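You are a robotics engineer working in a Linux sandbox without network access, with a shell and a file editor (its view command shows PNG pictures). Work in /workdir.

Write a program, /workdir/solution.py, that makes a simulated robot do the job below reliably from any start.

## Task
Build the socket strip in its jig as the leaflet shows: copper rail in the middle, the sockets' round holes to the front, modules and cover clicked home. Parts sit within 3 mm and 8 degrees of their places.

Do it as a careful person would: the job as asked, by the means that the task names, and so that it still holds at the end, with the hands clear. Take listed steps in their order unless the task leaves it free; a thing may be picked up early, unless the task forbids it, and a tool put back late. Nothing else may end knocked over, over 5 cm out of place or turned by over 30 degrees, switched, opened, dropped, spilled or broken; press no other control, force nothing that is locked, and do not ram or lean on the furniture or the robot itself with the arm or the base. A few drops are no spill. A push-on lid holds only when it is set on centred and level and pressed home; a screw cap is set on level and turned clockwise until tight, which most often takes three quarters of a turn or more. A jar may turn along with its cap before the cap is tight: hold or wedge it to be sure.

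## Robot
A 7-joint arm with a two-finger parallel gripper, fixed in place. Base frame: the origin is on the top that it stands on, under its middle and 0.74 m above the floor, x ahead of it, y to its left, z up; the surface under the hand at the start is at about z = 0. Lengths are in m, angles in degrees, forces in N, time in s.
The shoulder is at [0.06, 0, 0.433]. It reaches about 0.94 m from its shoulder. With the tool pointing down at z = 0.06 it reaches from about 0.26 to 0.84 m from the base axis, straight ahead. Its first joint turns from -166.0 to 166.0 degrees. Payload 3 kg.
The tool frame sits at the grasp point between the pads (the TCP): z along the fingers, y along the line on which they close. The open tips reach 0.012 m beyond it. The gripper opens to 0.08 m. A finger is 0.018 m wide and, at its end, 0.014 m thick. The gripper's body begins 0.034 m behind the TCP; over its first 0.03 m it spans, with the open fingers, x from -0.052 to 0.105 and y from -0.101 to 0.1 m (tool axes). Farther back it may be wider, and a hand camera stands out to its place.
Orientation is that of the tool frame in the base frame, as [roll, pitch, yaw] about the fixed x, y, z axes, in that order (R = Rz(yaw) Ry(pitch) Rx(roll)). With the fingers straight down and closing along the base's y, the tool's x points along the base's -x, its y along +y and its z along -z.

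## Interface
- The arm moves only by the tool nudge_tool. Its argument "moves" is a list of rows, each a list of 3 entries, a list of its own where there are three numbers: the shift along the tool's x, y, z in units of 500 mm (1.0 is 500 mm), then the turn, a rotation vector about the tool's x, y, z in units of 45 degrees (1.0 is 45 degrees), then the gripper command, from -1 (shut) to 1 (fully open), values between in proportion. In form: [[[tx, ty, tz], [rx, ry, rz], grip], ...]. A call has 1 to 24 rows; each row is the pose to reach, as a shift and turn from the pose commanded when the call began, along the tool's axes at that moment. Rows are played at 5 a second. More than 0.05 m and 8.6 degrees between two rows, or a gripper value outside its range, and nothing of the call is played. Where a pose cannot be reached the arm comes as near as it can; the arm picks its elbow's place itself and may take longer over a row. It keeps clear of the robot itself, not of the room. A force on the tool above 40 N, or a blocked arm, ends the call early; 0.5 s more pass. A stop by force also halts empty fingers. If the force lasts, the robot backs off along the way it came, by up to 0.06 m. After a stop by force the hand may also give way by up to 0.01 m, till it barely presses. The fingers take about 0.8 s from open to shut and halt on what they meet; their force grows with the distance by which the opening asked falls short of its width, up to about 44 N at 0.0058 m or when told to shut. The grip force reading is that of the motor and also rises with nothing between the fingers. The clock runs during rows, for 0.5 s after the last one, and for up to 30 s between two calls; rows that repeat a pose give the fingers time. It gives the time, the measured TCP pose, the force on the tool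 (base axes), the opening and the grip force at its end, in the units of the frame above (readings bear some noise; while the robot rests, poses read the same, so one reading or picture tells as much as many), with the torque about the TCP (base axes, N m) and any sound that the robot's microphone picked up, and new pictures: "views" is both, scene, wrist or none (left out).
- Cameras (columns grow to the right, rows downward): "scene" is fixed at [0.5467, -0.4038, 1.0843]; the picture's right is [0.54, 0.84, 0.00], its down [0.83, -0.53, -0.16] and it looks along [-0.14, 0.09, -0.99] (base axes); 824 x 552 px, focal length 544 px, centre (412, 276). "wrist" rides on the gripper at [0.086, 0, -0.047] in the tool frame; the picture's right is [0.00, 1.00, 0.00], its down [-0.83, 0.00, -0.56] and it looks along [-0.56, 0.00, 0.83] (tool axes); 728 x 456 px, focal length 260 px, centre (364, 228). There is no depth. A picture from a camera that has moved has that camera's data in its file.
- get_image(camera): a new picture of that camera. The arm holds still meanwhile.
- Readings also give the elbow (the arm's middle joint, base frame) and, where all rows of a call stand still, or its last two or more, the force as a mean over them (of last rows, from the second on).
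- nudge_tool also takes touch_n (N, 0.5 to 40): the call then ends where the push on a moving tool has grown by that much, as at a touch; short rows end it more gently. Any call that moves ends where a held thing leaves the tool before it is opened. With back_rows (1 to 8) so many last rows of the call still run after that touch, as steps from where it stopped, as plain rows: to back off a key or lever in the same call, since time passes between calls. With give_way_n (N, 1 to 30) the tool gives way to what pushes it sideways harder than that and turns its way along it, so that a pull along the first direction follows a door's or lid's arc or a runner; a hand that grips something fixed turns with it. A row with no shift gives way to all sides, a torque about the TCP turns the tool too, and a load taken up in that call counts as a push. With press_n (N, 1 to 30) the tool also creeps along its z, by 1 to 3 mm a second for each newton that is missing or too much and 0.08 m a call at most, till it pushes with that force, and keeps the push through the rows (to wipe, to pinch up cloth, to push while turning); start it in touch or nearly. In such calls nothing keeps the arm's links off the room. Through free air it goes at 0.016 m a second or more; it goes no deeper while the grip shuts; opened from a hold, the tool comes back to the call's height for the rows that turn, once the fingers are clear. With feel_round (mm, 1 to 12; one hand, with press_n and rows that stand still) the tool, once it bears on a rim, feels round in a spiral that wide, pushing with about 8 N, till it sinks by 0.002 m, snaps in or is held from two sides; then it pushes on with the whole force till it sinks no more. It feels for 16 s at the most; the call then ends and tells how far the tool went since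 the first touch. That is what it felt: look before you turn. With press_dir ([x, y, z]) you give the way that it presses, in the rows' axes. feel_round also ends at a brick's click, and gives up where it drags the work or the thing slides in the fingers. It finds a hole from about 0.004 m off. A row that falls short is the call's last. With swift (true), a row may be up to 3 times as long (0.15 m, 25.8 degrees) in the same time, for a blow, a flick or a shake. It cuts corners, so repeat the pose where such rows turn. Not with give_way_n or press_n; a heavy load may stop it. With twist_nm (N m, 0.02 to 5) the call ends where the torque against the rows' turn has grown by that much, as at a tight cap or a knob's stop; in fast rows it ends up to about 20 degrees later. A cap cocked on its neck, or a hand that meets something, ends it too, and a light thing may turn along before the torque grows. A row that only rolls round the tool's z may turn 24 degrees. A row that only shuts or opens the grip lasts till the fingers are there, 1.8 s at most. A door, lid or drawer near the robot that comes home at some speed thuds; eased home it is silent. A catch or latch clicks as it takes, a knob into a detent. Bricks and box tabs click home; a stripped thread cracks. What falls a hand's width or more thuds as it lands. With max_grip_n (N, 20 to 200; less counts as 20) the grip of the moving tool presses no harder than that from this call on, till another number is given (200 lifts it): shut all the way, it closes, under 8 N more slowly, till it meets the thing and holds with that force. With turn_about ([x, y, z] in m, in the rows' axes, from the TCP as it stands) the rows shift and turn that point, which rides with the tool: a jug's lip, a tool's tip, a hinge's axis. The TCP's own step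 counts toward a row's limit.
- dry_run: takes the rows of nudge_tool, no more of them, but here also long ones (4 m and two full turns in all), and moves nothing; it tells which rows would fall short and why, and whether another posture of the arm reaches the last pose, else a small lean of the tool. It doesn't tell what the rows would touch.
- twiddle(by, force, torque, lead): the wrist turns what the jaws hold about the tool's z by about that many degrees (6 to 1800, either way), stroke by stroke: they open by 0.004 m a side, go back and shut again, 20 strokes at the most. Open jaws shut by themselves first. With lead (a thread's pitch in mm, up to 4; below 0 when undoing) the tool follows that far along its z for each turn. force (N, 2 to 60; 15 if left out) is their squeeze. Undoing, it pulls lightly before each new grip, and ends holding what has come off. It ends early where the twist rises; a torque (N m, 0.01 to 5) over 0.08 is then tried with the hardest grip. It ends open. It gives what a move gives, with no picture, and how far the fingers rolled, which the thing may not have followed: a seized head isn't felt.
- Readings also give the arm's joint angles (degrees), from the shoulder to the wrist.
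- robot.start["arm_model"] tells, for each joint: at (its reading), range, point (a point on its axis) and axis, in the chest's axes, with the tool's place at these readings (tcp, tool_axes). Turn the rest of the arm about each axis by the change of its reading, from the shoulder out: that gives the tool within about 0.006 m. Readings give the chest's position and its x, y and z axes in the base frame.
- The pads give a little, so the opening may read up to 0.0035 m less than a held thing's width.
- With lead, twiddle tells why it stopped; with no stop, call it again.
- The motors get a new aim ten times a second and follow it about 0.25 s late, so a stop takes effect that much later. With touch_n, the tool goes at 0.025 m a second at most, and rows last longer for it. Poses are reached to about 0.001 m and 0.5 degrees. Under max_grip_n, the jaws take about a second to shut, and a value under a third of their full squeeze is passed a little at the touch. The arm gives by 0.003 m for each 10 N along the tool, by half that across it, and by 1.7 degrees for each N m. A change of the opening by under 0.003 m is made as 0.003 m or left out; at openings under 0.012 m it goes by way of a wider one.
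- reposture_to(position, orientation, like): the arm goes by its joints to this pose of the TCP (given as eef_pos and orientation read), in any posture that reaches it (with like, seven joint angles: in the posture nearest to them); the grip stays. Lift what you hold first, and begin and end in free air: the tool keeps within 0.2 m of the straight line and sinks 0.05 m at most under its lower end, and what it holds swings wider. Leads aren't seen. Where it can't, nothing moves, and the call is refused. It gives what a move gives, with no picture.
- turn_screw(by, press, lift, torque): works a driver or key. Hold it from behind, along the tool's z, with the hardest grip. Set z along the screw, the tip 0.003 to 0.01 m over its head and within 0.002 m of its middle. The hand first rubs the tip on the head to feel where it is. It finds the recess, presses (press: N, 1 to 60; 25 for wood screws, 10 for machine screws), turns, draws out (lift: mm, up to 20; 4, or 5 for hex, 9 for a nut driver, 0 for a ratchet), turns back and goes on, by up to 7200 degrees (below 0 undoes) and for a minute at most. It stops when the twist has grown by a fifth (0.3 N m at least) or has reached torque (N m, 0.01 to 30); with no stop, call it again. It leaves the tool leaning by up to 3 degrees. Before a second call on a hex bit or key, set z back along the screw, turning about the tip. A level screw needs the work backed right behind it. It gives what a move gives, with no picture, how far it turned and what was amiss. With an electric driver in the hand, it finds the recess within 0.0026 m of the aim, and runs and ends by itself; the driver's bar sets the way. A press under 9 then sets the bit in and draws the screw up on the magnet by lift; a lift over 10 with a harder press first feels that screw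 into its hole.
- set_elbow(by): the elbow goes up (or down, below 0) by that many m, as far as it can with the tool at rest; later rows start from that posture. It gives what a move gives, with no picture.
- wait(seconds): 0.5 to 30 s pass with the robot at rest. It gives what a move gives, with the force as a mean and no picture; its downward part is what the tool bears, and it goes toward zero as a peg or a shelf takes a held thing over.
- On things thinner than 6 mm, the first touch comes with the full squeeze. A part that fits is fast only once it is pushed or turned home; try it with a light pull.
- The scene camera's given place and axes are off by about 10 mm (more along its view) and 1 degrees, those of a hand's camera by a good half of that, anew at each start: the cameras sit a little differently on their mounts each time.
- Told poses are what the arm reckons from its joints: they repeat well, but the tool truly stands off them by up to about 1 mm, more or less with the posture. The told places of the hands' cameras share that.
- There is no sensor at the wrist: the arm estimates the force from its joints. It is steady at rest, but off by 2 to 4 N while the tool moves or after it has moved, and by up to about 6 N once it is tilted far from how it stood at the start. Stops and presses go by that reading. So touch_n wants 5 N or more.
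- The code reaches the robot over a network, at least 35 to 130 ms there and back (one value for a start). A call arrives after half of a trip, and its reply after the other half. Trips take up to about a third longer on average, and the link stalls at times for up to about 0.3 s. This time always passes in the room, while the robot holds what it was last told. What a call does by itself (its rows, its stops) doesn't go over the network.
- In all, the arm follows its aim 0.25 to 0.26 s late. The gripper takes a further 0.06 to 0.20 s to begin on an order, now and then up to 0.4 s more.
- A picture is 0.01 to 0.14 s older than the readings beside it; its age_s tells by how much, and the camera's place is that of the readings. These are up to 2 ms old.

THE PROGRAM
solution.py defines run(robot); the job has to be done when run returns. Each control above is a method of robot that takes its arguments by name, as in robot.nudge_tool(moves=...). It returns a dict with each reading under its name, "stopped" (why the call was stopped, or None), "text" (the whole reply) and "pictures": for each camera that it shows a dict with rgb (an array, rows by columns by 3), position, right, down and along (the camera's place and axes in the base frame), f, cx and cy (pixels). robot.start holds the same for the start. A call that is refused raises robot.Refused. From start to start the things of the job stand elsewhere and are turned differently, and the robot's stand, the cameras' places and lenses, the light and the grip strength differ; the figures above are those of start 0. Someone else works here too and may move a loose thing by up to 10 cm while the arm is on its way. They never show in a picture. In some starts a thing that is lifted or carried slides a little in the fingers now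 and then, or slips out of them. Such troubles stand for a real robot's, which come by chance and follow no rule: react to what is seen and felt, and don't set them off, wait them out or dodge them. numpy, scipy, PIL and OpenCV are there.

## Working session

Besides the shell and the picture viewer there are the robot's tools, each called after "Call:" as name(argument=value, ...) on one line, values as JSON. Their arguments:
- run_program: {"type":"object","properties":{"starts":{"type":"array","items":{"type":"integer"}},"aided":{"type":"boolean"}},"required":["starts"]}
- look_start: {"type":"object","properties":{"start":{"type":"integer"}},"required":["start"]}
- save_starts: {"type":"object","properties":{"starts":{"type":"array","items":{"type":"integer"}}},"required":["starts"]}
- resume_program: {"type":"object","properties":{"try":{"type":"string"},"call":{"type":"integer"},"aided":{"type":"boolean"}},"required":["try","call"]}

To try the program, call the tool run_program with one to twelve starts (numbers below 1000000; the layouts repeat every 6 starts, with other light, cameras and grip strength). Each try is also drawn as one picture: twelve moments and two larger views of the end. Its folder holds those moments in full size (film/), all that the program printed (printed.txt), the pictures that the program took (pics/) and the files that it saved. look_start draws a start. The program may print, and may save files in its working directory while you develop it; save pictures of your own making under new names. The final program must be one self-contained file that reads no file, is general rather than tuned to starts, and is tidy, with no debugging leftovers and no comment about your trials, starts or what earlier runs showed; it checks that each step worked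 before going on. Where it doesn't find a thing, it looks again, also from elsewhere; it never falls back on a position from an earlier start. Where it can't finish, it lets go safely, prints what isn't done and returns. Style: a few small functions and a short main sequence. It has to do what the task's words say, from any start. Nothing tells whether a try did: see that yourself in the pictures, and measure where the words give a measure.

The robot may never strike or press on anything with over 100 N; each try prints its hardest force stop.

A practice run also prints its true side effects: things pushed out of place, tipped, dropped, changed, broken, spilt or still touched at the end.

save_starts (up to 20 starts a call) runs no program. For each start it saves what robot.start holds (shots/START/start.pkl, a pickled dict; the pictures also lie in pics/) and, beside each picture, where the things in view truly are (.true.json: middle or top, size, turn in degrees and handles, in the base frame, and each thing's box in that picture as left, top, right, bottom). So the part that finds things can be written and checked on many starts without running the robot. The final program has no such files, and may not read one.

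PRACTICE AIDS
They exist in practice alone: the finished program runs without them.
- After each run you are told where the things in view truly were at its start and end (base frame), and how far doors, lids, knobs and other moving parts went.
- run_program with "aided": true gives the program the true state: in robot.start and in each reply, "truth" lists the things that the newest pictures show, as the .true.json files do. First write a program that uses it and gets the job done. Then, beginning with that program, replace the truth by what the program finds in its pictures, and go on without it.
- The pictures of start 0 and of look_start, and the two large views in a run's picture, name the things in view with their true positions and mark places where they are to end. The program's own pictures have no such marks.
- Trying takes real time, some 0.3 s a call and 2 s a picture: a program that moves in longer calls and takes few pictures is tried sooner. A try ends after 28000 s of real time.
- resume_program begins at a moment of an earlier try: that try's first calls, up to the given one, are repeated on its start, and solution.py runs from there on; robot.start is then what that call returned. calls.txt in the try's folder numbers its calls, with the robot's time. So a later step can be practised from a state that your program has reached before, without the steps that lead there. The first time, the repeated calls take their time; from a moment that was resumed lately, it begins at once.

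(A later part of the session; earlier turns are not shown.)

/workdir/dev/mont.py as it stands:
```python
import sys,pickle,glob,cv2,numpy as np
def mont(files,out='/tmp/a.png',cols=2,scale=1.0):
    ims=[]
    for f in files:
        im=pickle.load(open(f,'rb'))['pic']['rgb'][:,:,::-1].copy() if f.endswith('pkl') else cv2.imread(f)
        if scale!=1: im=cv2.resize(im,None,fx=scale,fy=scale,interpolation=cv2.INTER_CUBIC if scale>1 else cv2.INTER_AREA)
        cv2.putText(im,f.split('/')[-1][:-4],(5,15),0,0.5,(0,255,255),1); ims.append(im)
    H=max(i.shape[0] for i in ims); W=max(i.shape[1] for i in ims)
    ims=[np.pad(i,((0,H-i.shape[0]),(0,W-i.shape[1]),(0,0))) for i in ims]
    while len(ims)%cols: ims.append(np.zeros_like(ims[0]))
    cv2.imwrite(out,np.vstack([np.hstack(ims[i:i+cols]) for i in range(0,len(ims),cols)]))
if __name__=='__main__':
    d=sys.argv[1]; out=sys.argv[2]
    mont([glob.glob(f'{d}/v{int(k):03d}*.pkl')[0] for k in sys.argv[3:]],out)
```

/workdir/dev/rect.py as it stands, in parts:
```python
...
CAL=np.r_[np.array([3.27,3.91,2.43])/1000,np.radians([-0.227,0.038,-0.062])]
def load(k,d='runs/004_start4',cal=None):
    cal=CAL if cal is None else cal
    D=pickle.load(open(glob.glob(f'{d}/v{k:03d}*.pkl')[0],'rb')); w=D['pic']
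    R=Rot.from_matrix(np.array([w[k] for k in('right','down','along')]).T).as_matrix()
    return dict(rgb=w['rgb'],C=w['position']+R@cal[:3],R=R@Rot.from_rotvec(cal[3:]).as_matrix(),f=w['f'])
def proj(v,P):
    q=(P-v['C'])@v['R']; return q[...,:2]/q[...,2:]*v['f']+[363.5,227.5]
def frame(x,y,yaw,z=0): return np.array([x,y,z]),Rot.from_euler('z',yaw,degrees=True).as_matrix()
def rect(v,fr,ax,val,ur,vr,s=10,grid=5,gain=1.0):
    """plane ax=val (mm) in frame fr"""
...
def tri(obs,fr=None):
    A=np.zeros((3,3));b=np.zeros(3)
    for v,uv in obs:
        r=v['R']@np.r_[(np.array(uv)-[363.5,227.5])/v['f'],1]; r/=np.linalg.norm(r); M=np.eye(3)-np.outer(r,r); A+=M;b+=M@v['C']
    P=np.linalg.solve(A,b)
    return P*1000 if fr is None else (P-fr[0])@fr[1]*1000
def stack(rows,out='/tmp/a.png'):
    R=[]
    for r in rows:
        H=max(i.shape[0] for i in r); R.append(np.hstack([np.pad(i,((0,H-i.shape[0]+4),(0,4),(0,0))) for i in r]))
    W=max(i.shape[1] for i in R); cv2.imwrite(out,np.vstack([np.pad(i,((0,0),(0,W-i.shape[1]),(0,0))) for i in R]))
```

View /tmp/a.png

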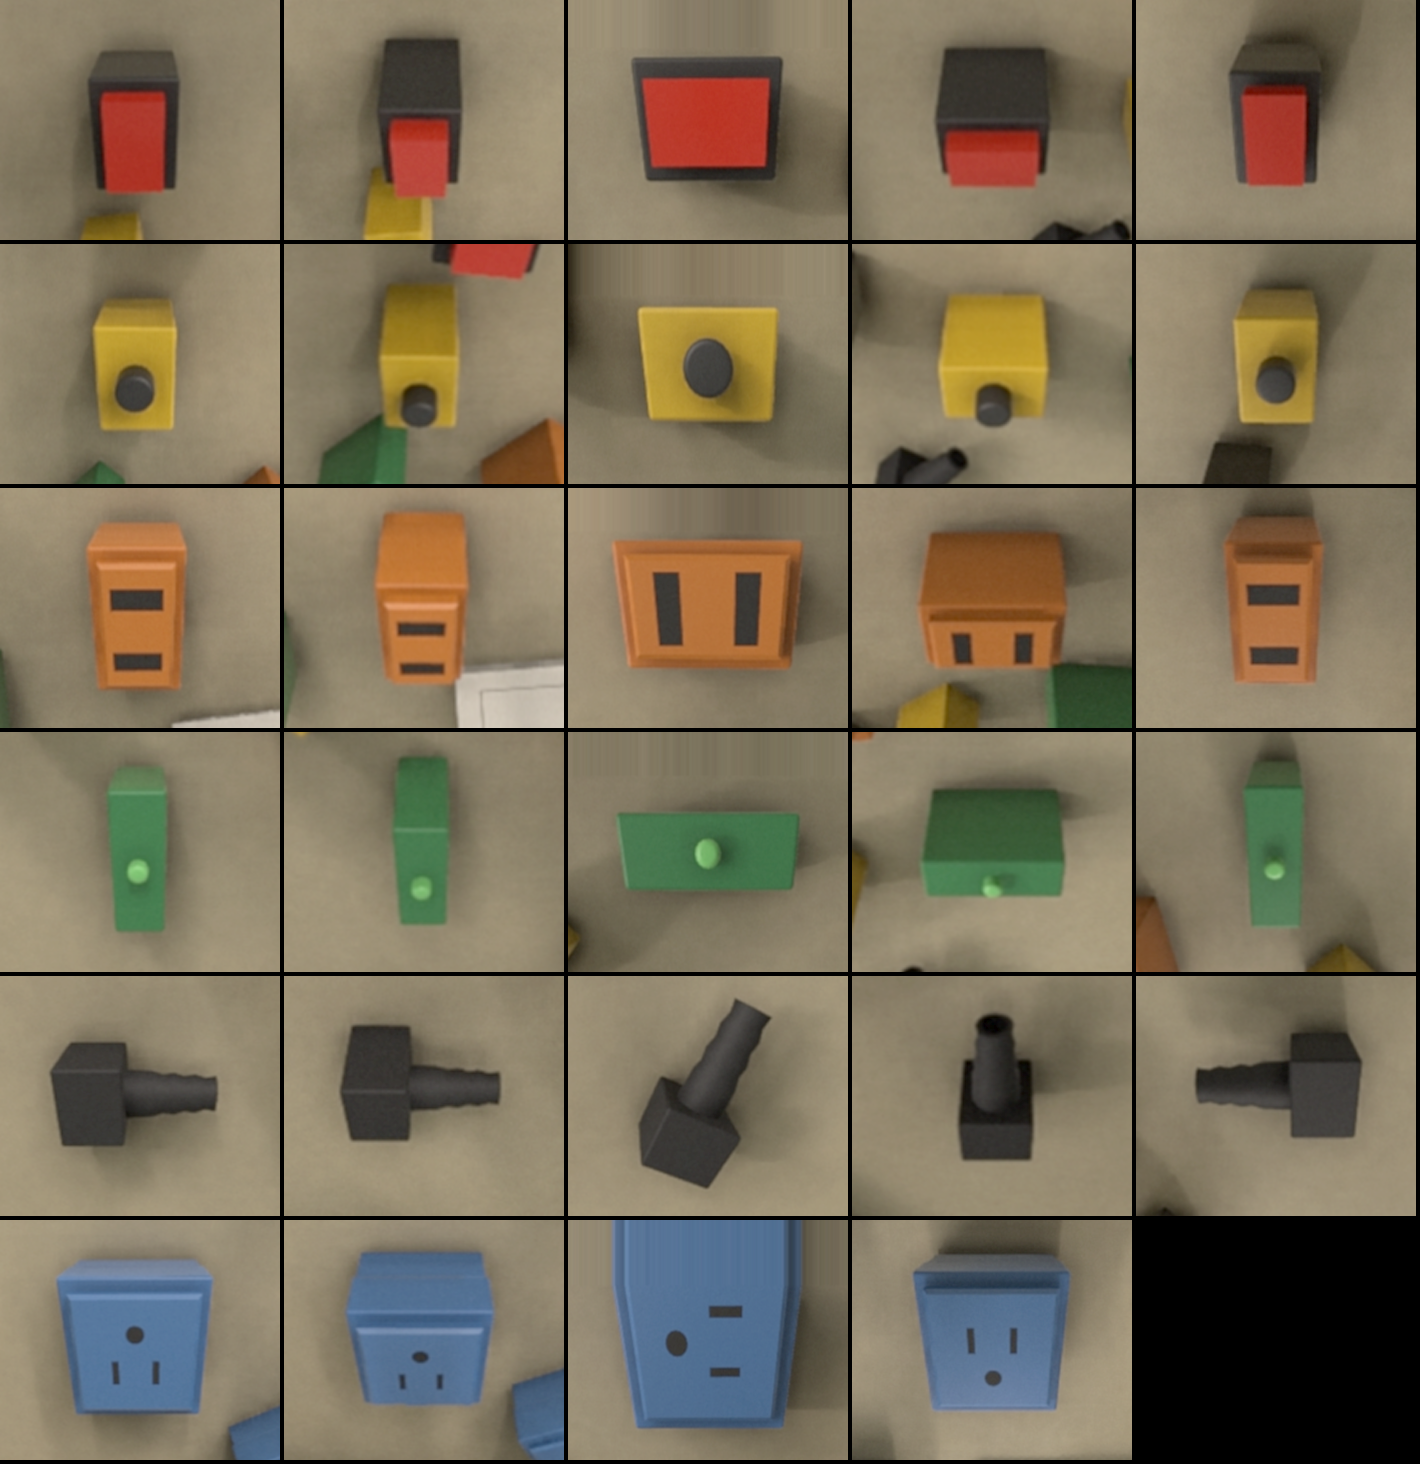

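```bash
cd /workdir; python3 - <<'EOF'
import sys; sys.path.insert(0,'dev')
from mont import mont
import glob
g=lambda d,k: glob.glob(f'runs/{d}_start4/v{k:03d}*.pkl')[0]
mont([g('005',100),g('005',25),g('005',26),g('004',73),g('005',130),g('005',110)])
EOF
```

```text
(no output)
```

View /tmp/a.png

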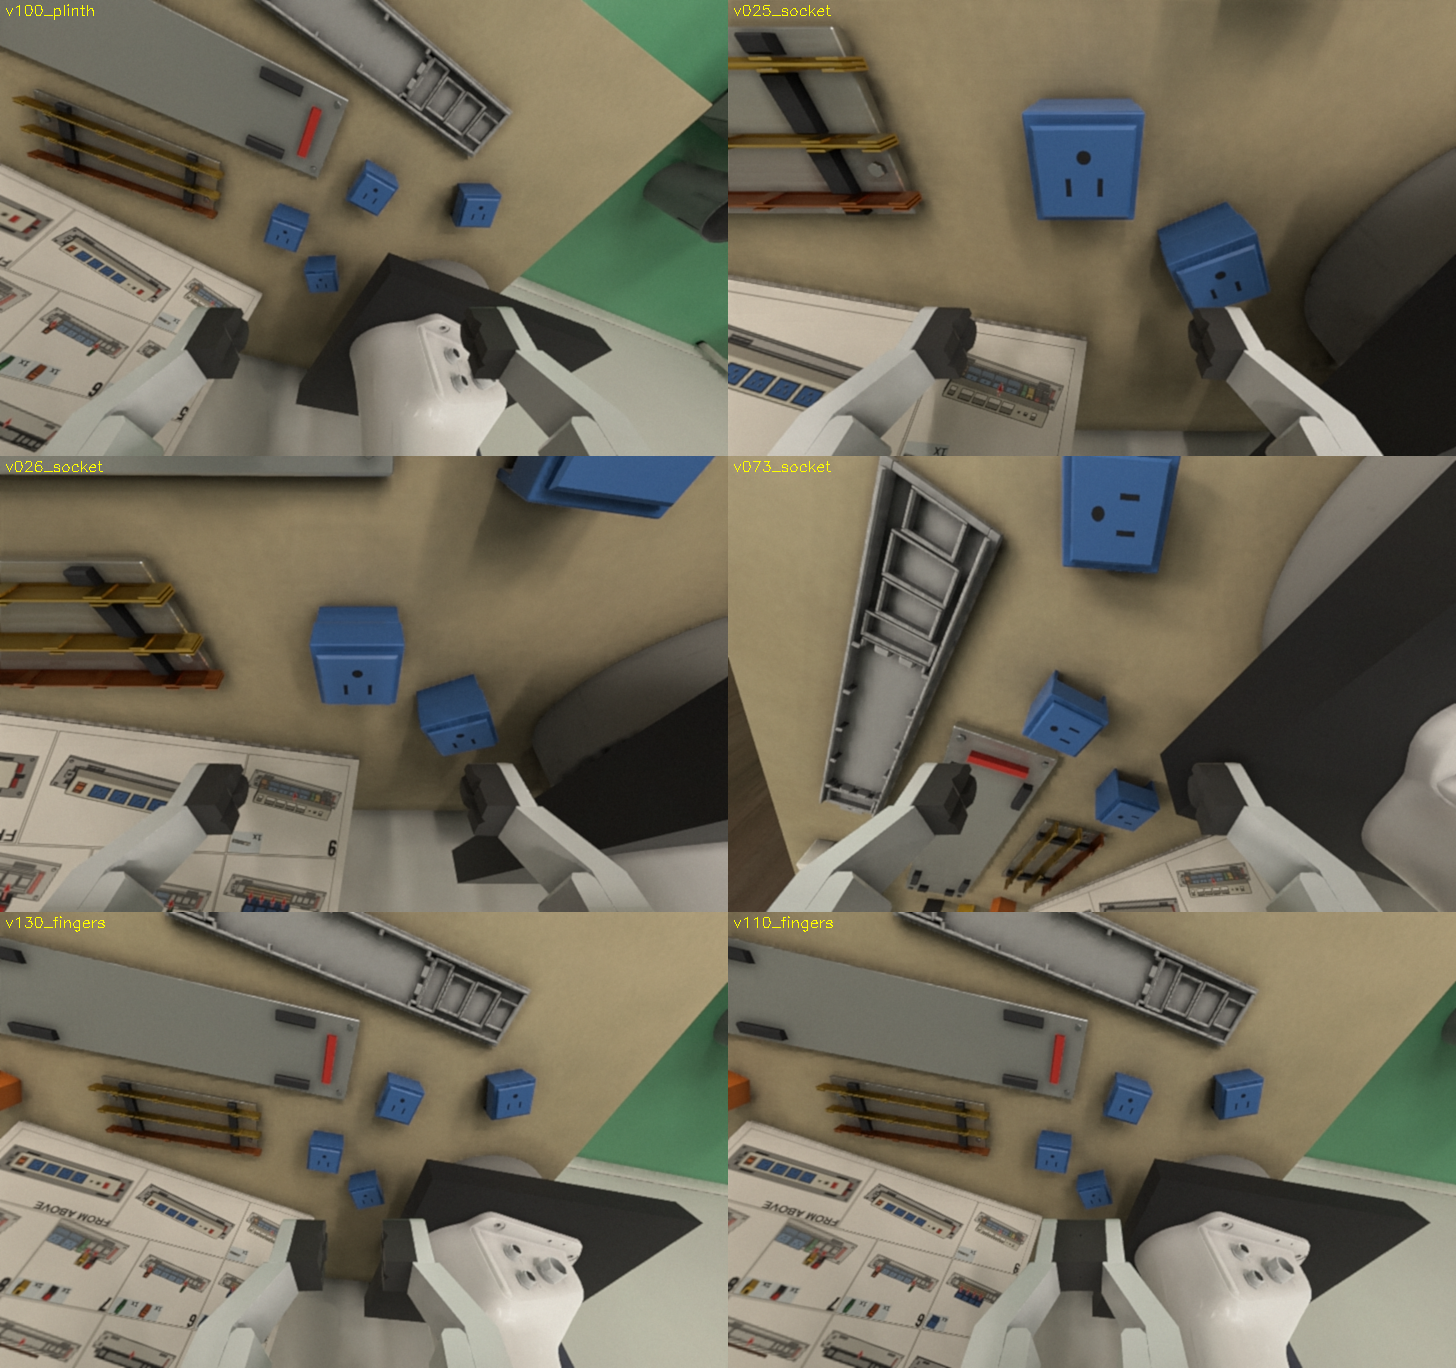

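```bash
cd /workdir; python3 - <<'EOF'
import sys; sys.path.insert(0,'dev')
from rect import *
import shutil
d='runs/005_start4'
a,b,c=load(100,d),load(130,d),load(73)
def bp(v,uv,z):
    r=v['R']@np.r_[(np.array(uv)-[363.5,227.5])/v['f'],1]; return ((v['C']+r*(z-v['C'][2])/r[2])*1000).round(1)
print('corner',tri([(b,(432,1193-912)),(c,(1162-728,752-456))]), tri([(a,(389,253)),(c,(1162-728,752-456))]), tri([(b,(427,1160-912)),(a,(389,253))]))
for uv in [(427,248),(432,281),(702,311),(680,292),(365,403)]: print(uv,bp(b,uv,0.1),bp(b,uv,0.08))
for uv in [(389,253),(611,349),(595,330),(297,402),(440,259),(485,285)]: print(uv,bp(a,uv,0.1),bp(a,uv,0.08),bp(a,uv,0))
for uv in [(1258-728,620-456),(1340-728,500-456)]: print(bp(c,uv,0))
e=load(25,d)
for uv in [(1303-728,305),(1350-728,215),(1455-728,147),(1335-728,368)]: print(bp(e,uv,0))
def L(n):
    D=pickle.load(open(f'runs/003_start4/{n}.pkl','rb')); w=D['pic']
    R=Rot.from_matrix(np.array([w[k] for k in('right','down','along')]).T).as_matrix()
    return dict(rgb=w['rgb'],C=w['position']+R@CAL[:3],R=R@Rot.from_rotvec(CAL[3:]).as_matrix(),f=w['f'])
fr=frame(0.494,0.119,-16)
rot=lambda u,v:(727-u,455-v)
print('bottom R',tri([(L('leaf_all'),(186,157)),(L('leaf_10'),(835-728,528-456)),(L('leaf_5'),(131,462-456))],fr))
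print('bottom L',tri([(L('leaf_all'),(538,160)),(L('leaf_8'),rot(246,835-456))],fr))
print('top L',tri([(L('leaf_1'),(1425-728,362)),(L('leaf_0'),rot(208,96))],fr))
fr=frame(0.45,-0.2,0)
stack([[rect(load(1),fr,'z',6,(-215,-110),(-55,55),7),rect(load(3),fr,'z',6,(110,215),(-55,55),7)],[rect(load(8),fr,'z',6,(-215,-110),(-55,55),7),rect(load(10),fr,'z',6,(110,215),(-55,55),7)]])
fr=frame(0.45,-0.08,0)
fc=frame(0.706,-0.313,8)
stack([[rect(load(6),fr,'z',19,(-105,105),(-45,45),7)],[rect(load(17),frame(0.45,-0.11,0),'y',-1,(-105,105),(-2,24),7)],[rect(load(15),frame(0.45,-0.05,0),'y',-1,(-105,105),(-2,24),7)],[rect(load(50),fc,'z',31,(-175,35),(-33,33),7)]],'/tmp/b.png')
EOF
```

```text
corner [ 139.77346614 -122.25256217   88.27904273] [ 146.20646061 -128.36853014   67.41737895] [ 167.08924847 -159.60677826  111.98455384]
(427, 248) [ 161.2 -150.7  100. ] [ 151.6 -136.    80. ]
(432, 281) [ 139.6 -107.4  100. ] [127.9 -88.4  80. ]
(702, 311) [-198.  -127.5  100. ] [-243.4 -110.4   80. ]
(680, 292) [-142.  -150.1  100. ] [-181.7 -135.3   80. ]
(365, 403) [145.9 211.5 100. ] [134.8 262.4  80. ]
(389, 253) [ 161.6 -151.1  100. ] [ 152.1 -136.9   80. ] [114.1 -80.2   0. ]
(611, 349) [-194.1 -129.   100. ] [-239.6 -112.5   80. ] [-421.7  -46.8    0. ]
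(595, 330) [-136.  -149.6  100. ] [-175.7 -135.3   80. ] [-334.3  -77.9    0. ]
(297, 402) [146.5 210.1 100. ] [135.5 260.9  80. ] [ 91.4 464.1   0. ]
(440, 259) [ 111.2 -166.   100. ] [  96.6 -153.3   80. ] [  38.3 -102.5    0. ]
(485, 285) [  45.1 -155.4  100. ] [  23.8 -141.6   80. ] [-61.3 -86.6   0. ]
[ 69.4 -89.6   0. ]
[   3.9 -102.8    0. ]
[101.1  46.1   0. ]
[110.2 -33.7   0. ]
[ 80.3 -73.4   0. ]
[ 29.6 136.5   0. ]
bottom R [210.97755189 -96.01485243   3.32253343]
bottom L [-209.58164388  -95.86742435    7.47654367]
top L [-207.8338001    54.43085052  264.87202029]
```

View /tmp/a.png

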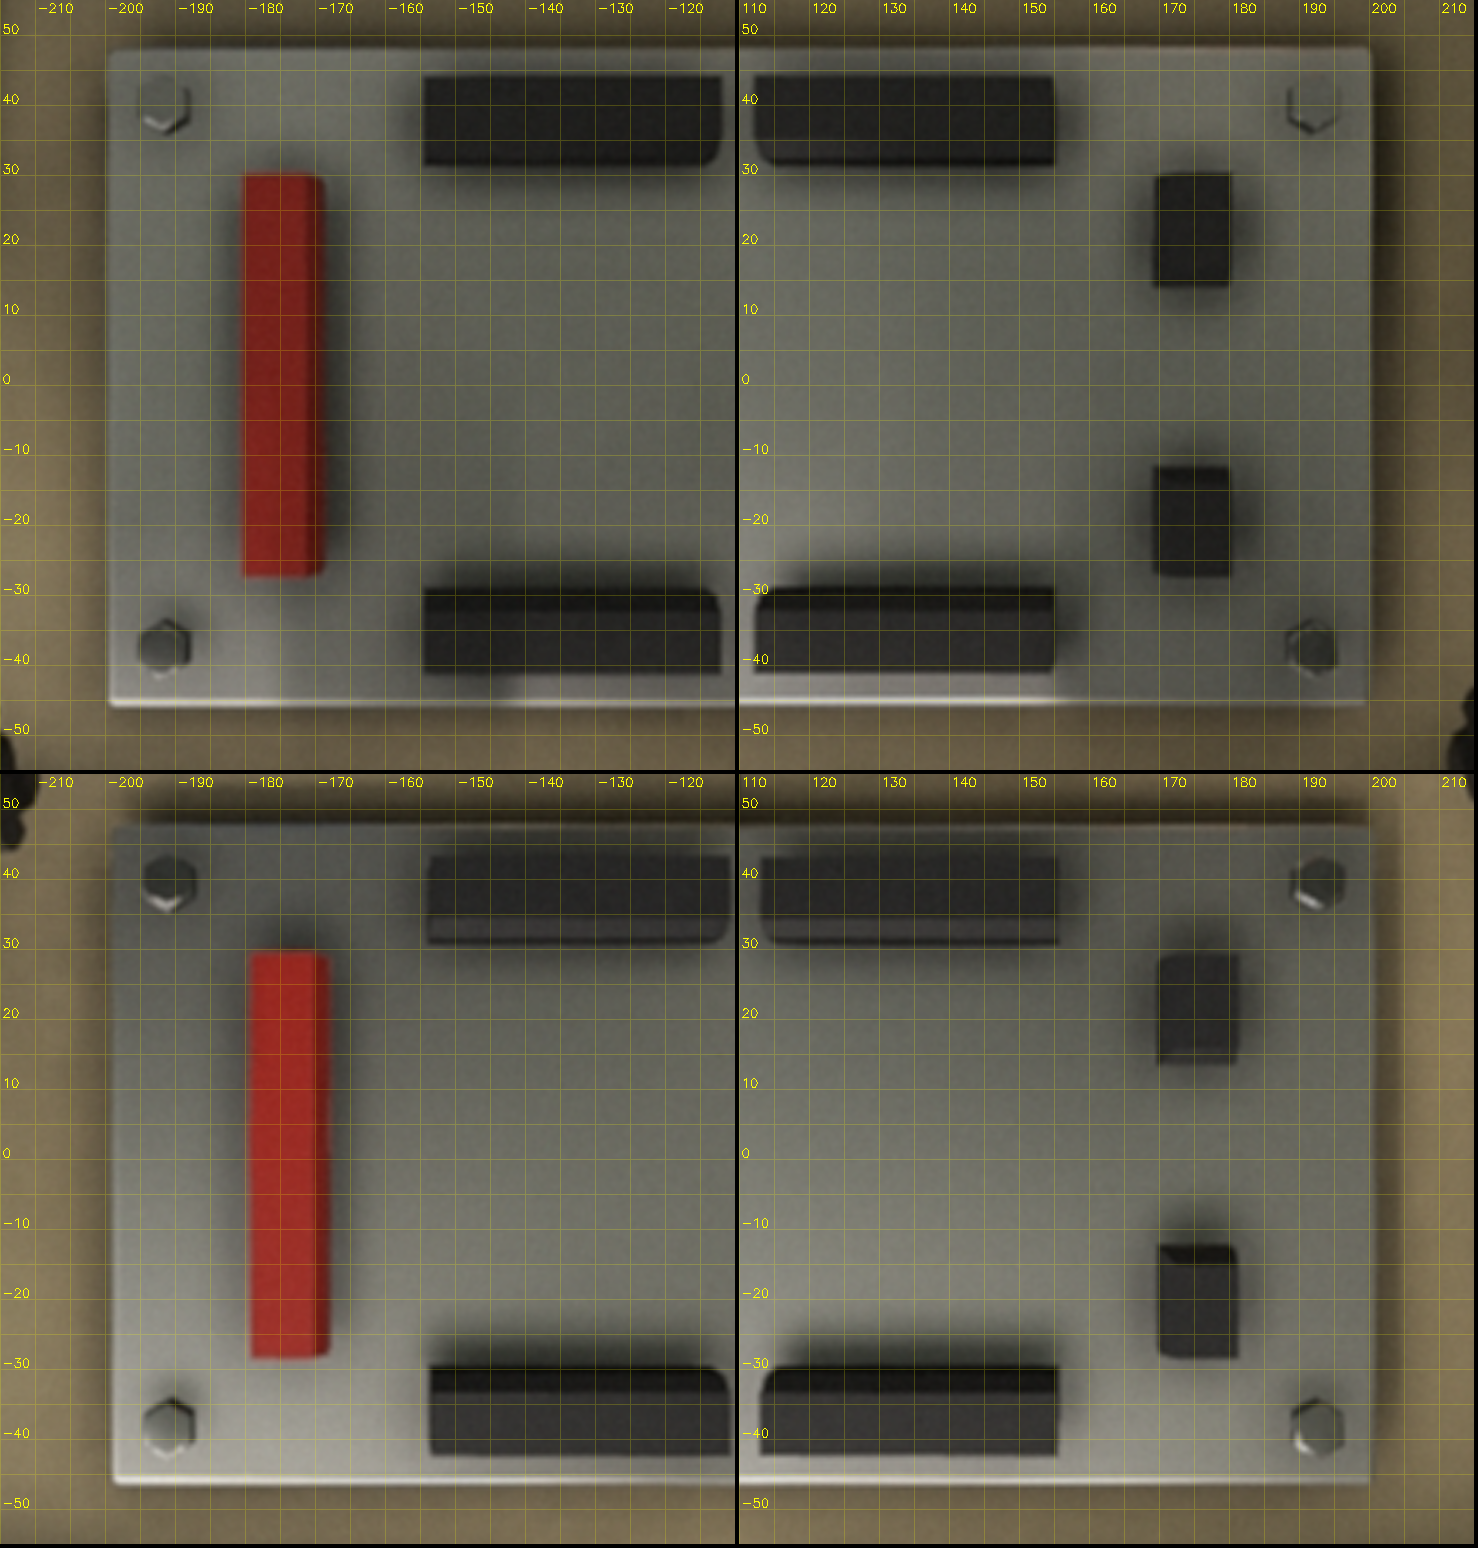

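View /tmp/b.png

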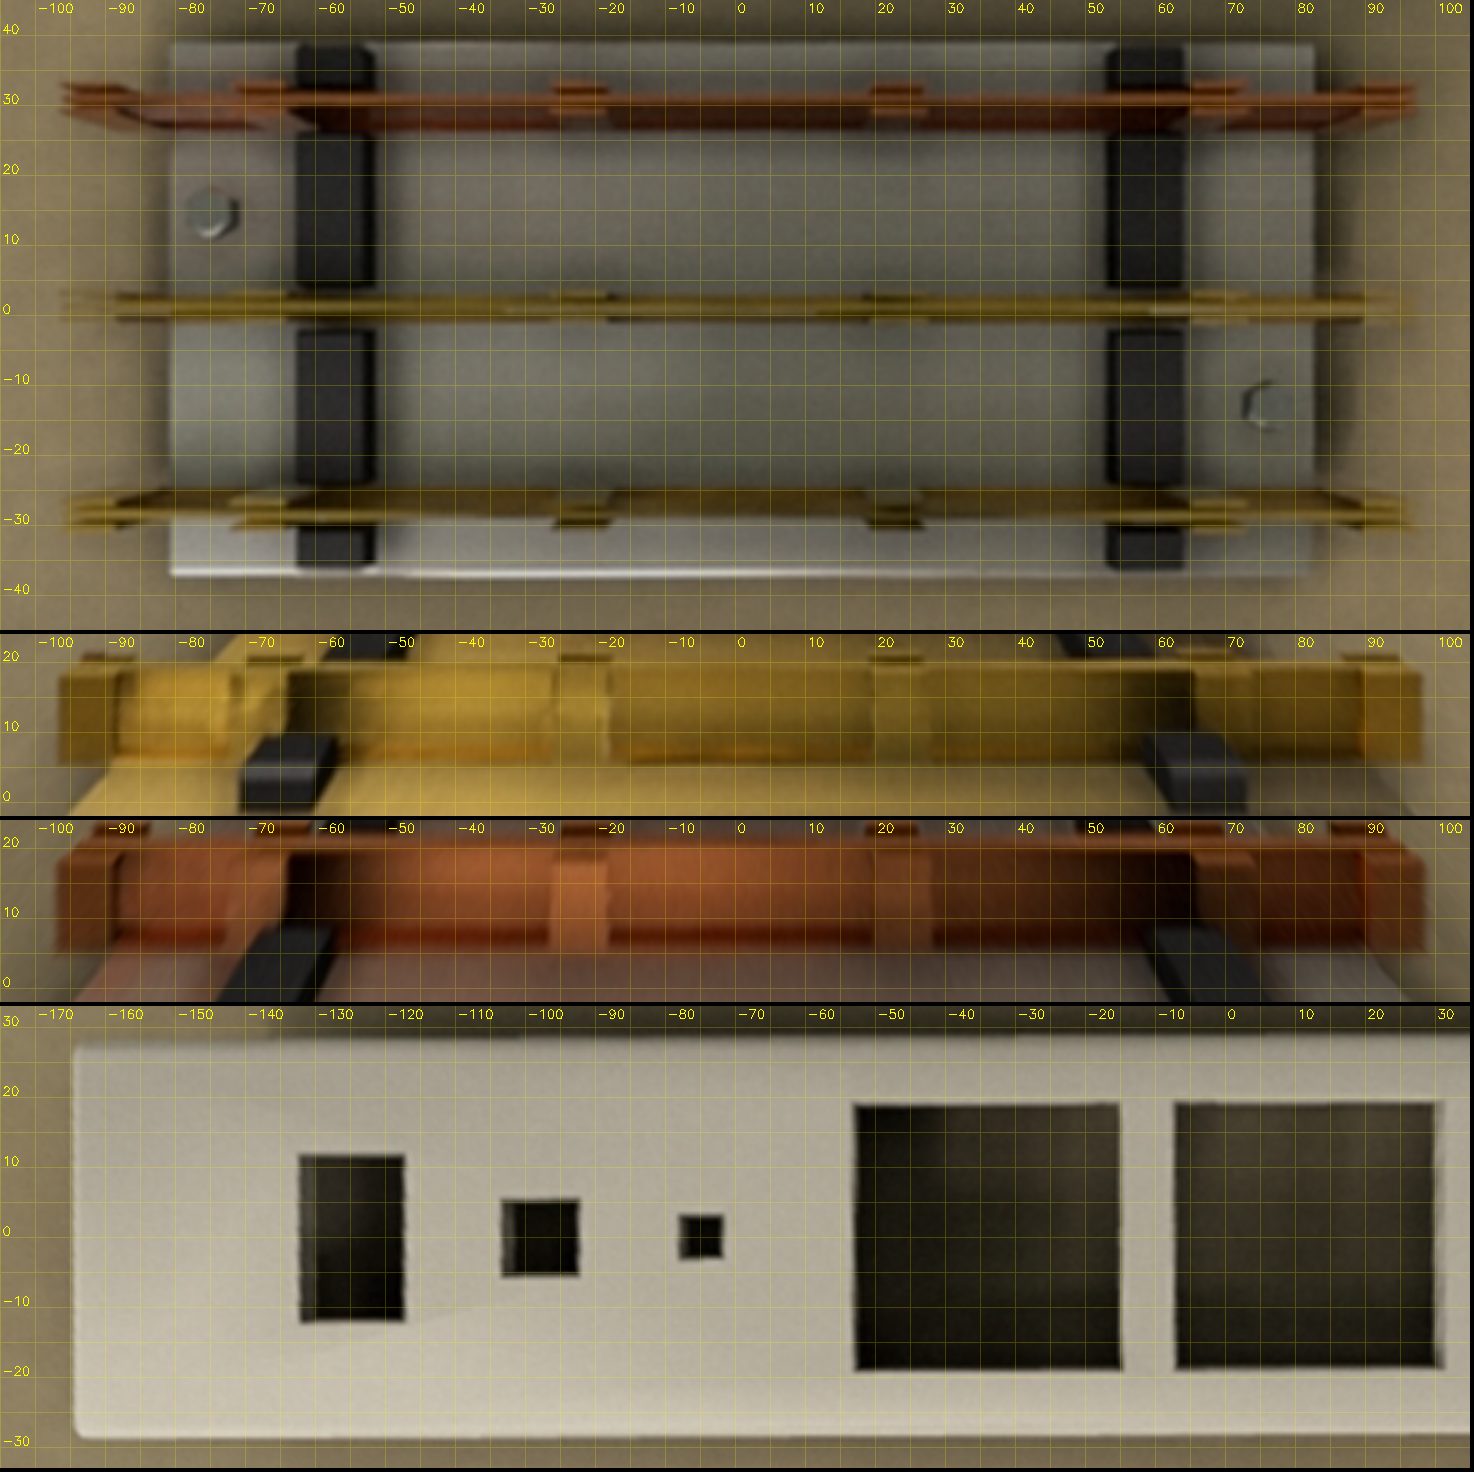

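```bash
cd /workdir; cat > dev/tomo.py <<'EOF'
from rect import *
def tomo(views,fr,ax,rng,ur,vr,s=12,sym=False):
    u=np.arange(ur[0],ur[1],1/s); w=np.arange(vr[1],vr[0],-1/s); U,W=np.meshgrid(u,w)
    acc=np.zeros(U.shape); n=0
    for v in views:
        g=np.sqrt(v['rgb'].astype(np.float32).mean(2)); g[300:]=np.nan
        sl=[]
        for val in np.linspace(*rng,7):
            K=np.full_like(U,val); P=np.stack({'y':(U,K,W),'x':(K,U,W)}[ax],-1)/1000
            uv=proj(v,P@fr[1].T+fr[0]).astype(np.float32)
            sl.append(cv2.remap(g,uv[...,0],uv[...,1],cv2.INTER_CUBIC,borderValue=np.nan))
        m=np.mean(sl,0)
        if np.isnan(m).mean()>0.3: continue
        gy,gx=np.gradient(cv2.GaussianBlur(m,(0,0),1)); e=np.nan_to_num(np.hypot(gx,gy))
        acc+=np.minimum(e/np.percentile(e,97),1.2)**2; n+=1
    if sym: acc=acc+acc[:,::-1]
    im=cv2.applyColorMap((255*acc/acc.max()).astype(np.uint8),cv2.COLORMAP_INFERNO)
    for g in range(int(np.ceil(ur[0]/5))*5,int(ur[1]),5):
        x=int((g-ur[0])*s); im[::4,x]=255; cv2.putText(im,str(g),(x+2,12),0,0.4,(255,255,255),1)
    for g in range(int(np.ceil(vr[0]/5))*5,int(vr[1]),5):
        y=int((vr[1]-g)*s); im[y,::4]=255; cv2.putText(im,str(g),(2,y-2),0,0.4,(255,255,255),1)
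    print(n); return im
EOF
python3 - <<'EOF'
import sys; sys.path.insert(0,'dev')
from tomo import *
c,R=frame(0.27,-0.303,-7.2); fr=(c+R@[-0.0075,0.0012,0],R)
V=[load(k) for k in list(range(21,41))+[0,1,2,5,7,8,9,12,74,75,76]]
stack([[tomo(V,fr,'x',(20,28),(-32,32),(-3,18),11),tomo(V,fr,'x',(-134,-120),(-32,32),(-3,18),11)],[tomo(V,fr,'x',(-64.5,-61.5),(-32,32),(-3,18),11),tomo(V,fr,'x',(140,153),(-32,32),(-3,18),11)],[tomo(V,fr,'y',(5,10),(-175,-55),(-3,18),11.6)],[tomo(V,fr,'y',(5,9),(110,190),(-3,18),12)]])
EOF
```

```text
13
13
16
10
13
10
```

View /tmp/a.png

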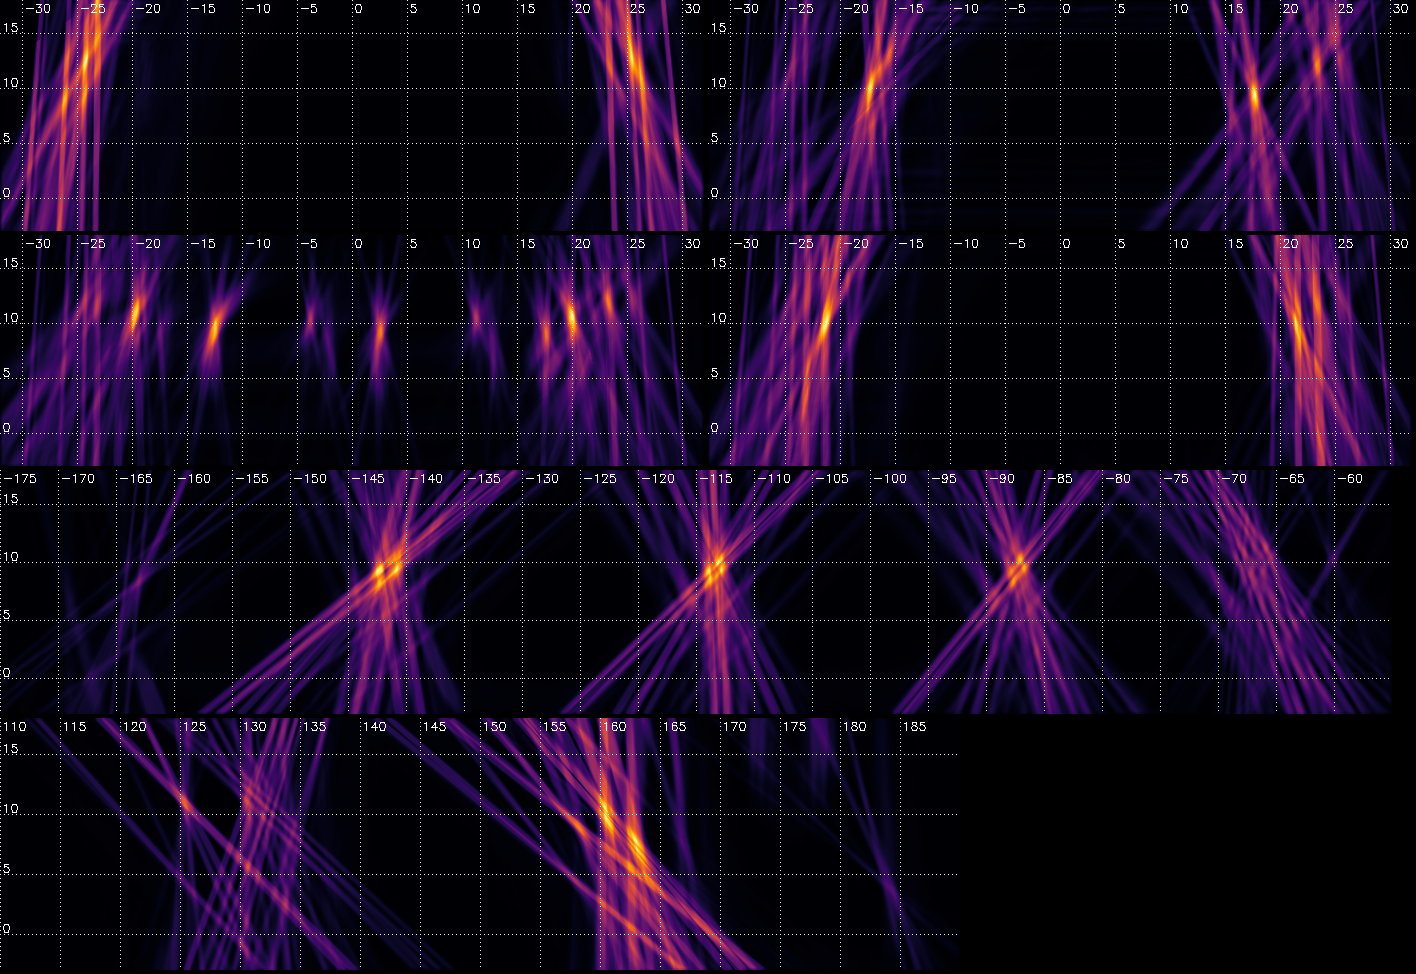

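```bash
mkdir -p /workdir/src && cd /workdir && cat > src/a_geo.py <<'EOF'
import itertools

import cv2
import numpy as np
from scipy.optimize import least_squares
from scipy.spatial.transform import Rotation

MM = 0.001


# ---------------------------------------------------------------- poses

def shift(x=0.0, y=0.0, z=0.0):
    pose = np.eye(4)
    pose[:3, 3] = x, y, z
    return pose


def turn(x=0.0, y=0.0, z=0.0):
    """The pose of a rotation vector, in degrees."""
    pose = np.eye(4)
    pose[:3, :3] = cv2.Rodrigues(np.radians([x, y, z]))[0]
    return pose


def turn_of(pose):
    return Rotation.from_matrix(pose[:3, :3]).as_rotvec(degrees=True)


def yaw_of(pose):
    return np.degrees(np.arctan2(pose[1, 0], pose[0, 0]))


def inverse(pose):
    return np.linalg.inv(pose)


def apply(pose, points):
    return np.asarray(points) @ pose[:3, :3].T + pose[:3, 3]


def unit(vectors):
    return vectors / (np.linalg.norm(vectors, axis=-1, keepdims=True) + 1e-12)


DOWN = turn(x=180)
EOF
cat > dev/arm0.py <<'EOF'
import pickle,time
CAMERA = shift(0.086, 0, -0.047) @ turn(y=-34.23) @ turn(z=90)
class Chain:
    def __init__(self, start):
        model = start["arm_model"]
        self.zero = np.array(model["at"])
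        self.low, self.high = np.array(model["range"]).T
        self.points = np.array(model["point"]) + start["chest position"]
        self.axes = unit(np.array(model["axis"]))
        self.tool = shift(*np.add(model["tcp"], start["chest position"]))
        self.tool[:3, :3] = Rotation.from_matrix(np.transpose(model["tool_axes"])).as_matrix()
    def links(self, joints):
        poses = [np.eye(4)]
        for point, axis, angle in zip(self.points, self.axes, joints - self.zero):
            poses.append(poses[-1] @ shift(*point) @ turn(*axis * angle) @ shift(*-point))
        return poses[1:]
    def solve(self, goal, seed):
        def miss(q):
            t = self.links(q)[-1] @ self.tool
            return np.r_[(t - goal)[:3, 3] * 1000, (t - goal)[:3, :3].ravel() * 200, 0.01 * q[2], 0.002 * q[4]]
        r = least_squares(miss, np.clip(seed, self.low + 5, self.high - 5), bounds=(self.low + 4, self.high - 4), max_nfev=60)
        return r.x if np.abs(r.fun[:12]).max() < 0.5 else None
    def posture(self, goal):
        b = np.degrees(np.arctan2(goal[1, 3], goal[0, 3] - self.points[0, 0]))
        j7 = (180 + b - yaw_of(goal) + 225) % 360 - 225
        return self.solve(goal, np.array([b, 20, 0, 125, 0, 30, j7]))
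class Arm:
    def __init__(s, robot):
        s.r = robot; s.last = robot.start; s.grip = 1.0; s.chain = Chain(robot.start)
    @property
    def T(s):
        T = shift(*s.last['eef_pos']); T[:3,:3] = Rotation.from_euler('xyz', s.last['orientation'], degrees=True).as_matrix(); return T
    def move(s, goal=None, w=None, step=0.04, hold=0, **kw):
        if w is not None: s.grip = float(np.clip(w/0.04-1,-1,1))
        d = np.eye(4) if goal is None else inverse(s.T) @ goal; rv = turn_of(d); p = d[:3,3]
        n = max(1, int(np.ceil(max(np.linalg.norm(p)/step, np.linalg.norm(rv)/8))))
        rows = [[list(p*k/n/0.5), list(rv*k/n/45), s.grip] for k in range(1,n+1)]
        s.last = s.r.nudge_tool(moves=rows+[rows[-1]]*hold, **kw)
        if s.last['stopped']: print('STOP', s.last['stopped'])
        return s.last
    def swing(s, goal, q=None):
        q = s.chain.posture(goal) if q is None else q
        t0 = s.last['time_s']
        s.last = s.r.reposture_to(position=goal[:3,3].tolist(), orientation=Rotation.from_matrix(goal[:3,:3]).as_euler('xyz',degrees=True).tolist(), like=q.tolist())
        print('swing', round(s.last['time_s']-t0,1), q.round(), s.last['joint angles'], ((s.T-goal)[:3,3]*1000).round(1), s.last['stopped'], s.last['text'].split('time_s')[0])
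    def shot(s, name, cam='wrist'):
        r = s.r.get_image(camera=cam); pic = r['pictures'][cam]
        pickle.dump({'pic':pic,'pos':s.last['eef_pos'],'ori':s.last['orientation'],'width':s.last['width'],'joints':s.last['joint angles'],'truth':r.get('truth')}, open(name+'.pkl','wb'))
        return r
EOF
cat > dev/e4.py <<'EOF'
def eye(frame,x,y,z,heading,pitch):
    T = frame @ turn(z=heading) @ DOWN @ turn(y=pitch)
    T[:3,3] = apply(frame,[x,y,z]) - T[:3,:3] @ CAMERA[:3,3]
    return T
def run(robot):
    a = Arm(robot)
    s = robot.start['pictures']['scene']
    aim = s['position'] - s['along']*s['position'][2]/s['along'][2]
    b = np.degrees(np.arctan2(aim[1], aim[0]-0.06)); print(aim,b)
    T=a.T.copy(); T[2,3]=0.42; a.move(T, w=0.012)
    a.swing(eye(shift(0.06)@turn(z=b),0.45,0.0,0.55,270,34))
    r=a.shot('v000_high')
    tr=r['truth']; tr=tr['things'] if isinstance(tr,dict) else tr
    c=[t for t in tr if t['name']=='copper rail'][0]
    J=shift(c['centre'][0],c['centre'][1],0)@turn(z=c['yaw'])@shift(0,-0.15,0)
    pickle.dump(J,open('J.pkl','wb'))
    k=1
    for x,y,z,h,p in ((-0.18,-0.03,0.34,270,25),(0.0,-0.03,0.34,270,25),(0.18,-0.03,0.34,270,25),(0.0,-0.05,0.2,270,0),(0.0,-0.03,0.16,225,0),(0.0,0.03,0.2,135,0),(0.0,0.05,0.2,90,0)):
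        T=eye(J,x,y,z,h,p)
        if a.chain.posture(T) is None: print('no',x,y,z,h); k+=1; continue
        try: a.swing(T)
        except robot.Refused as e: print('refused',e)
        a.shot(f'v{k:03d}_s'); k+=1
    a.shot('v020_scene','scene')
    T=a.T
    for d in (0.0003,0.0003,0.0003,-0.0003,-0.0003,-0.0003):
        p0=a.T; a.move(a.T@shift(d,d,0)); print((inverse(p0)@a.T)[:3,3].round(4)*1000, end=' ')
EOF
cat src/a_geo.py dev/arm0.py dev/e4.py > solution.py; python3 - <<'EOF'
exec(open('solution.py').read())
print(CAMERA.round(3))
st=pickle.load(open('shots/0/start.pkl','rb')); c=Chain(st)
t=time.time(); print(c.posture(eye(shift(0.06)@turn(z=-40),0.45,0.0,0.55,270,34)), time.time()-t)
EOF
```

```text
[[ 0.    -0.827 -0.563  0.086]
 [ 1.     0.     0.     0.   ]
 [ 0.    -0.563  0.827 -0.047]
 [ 0.     0.     0.     1.   ]]
[-21.84435549 -12.15761205   0.23279517 129.07110145 -32.88693971
  77.39275096 -60.12645542] 0.03364682197570801
```

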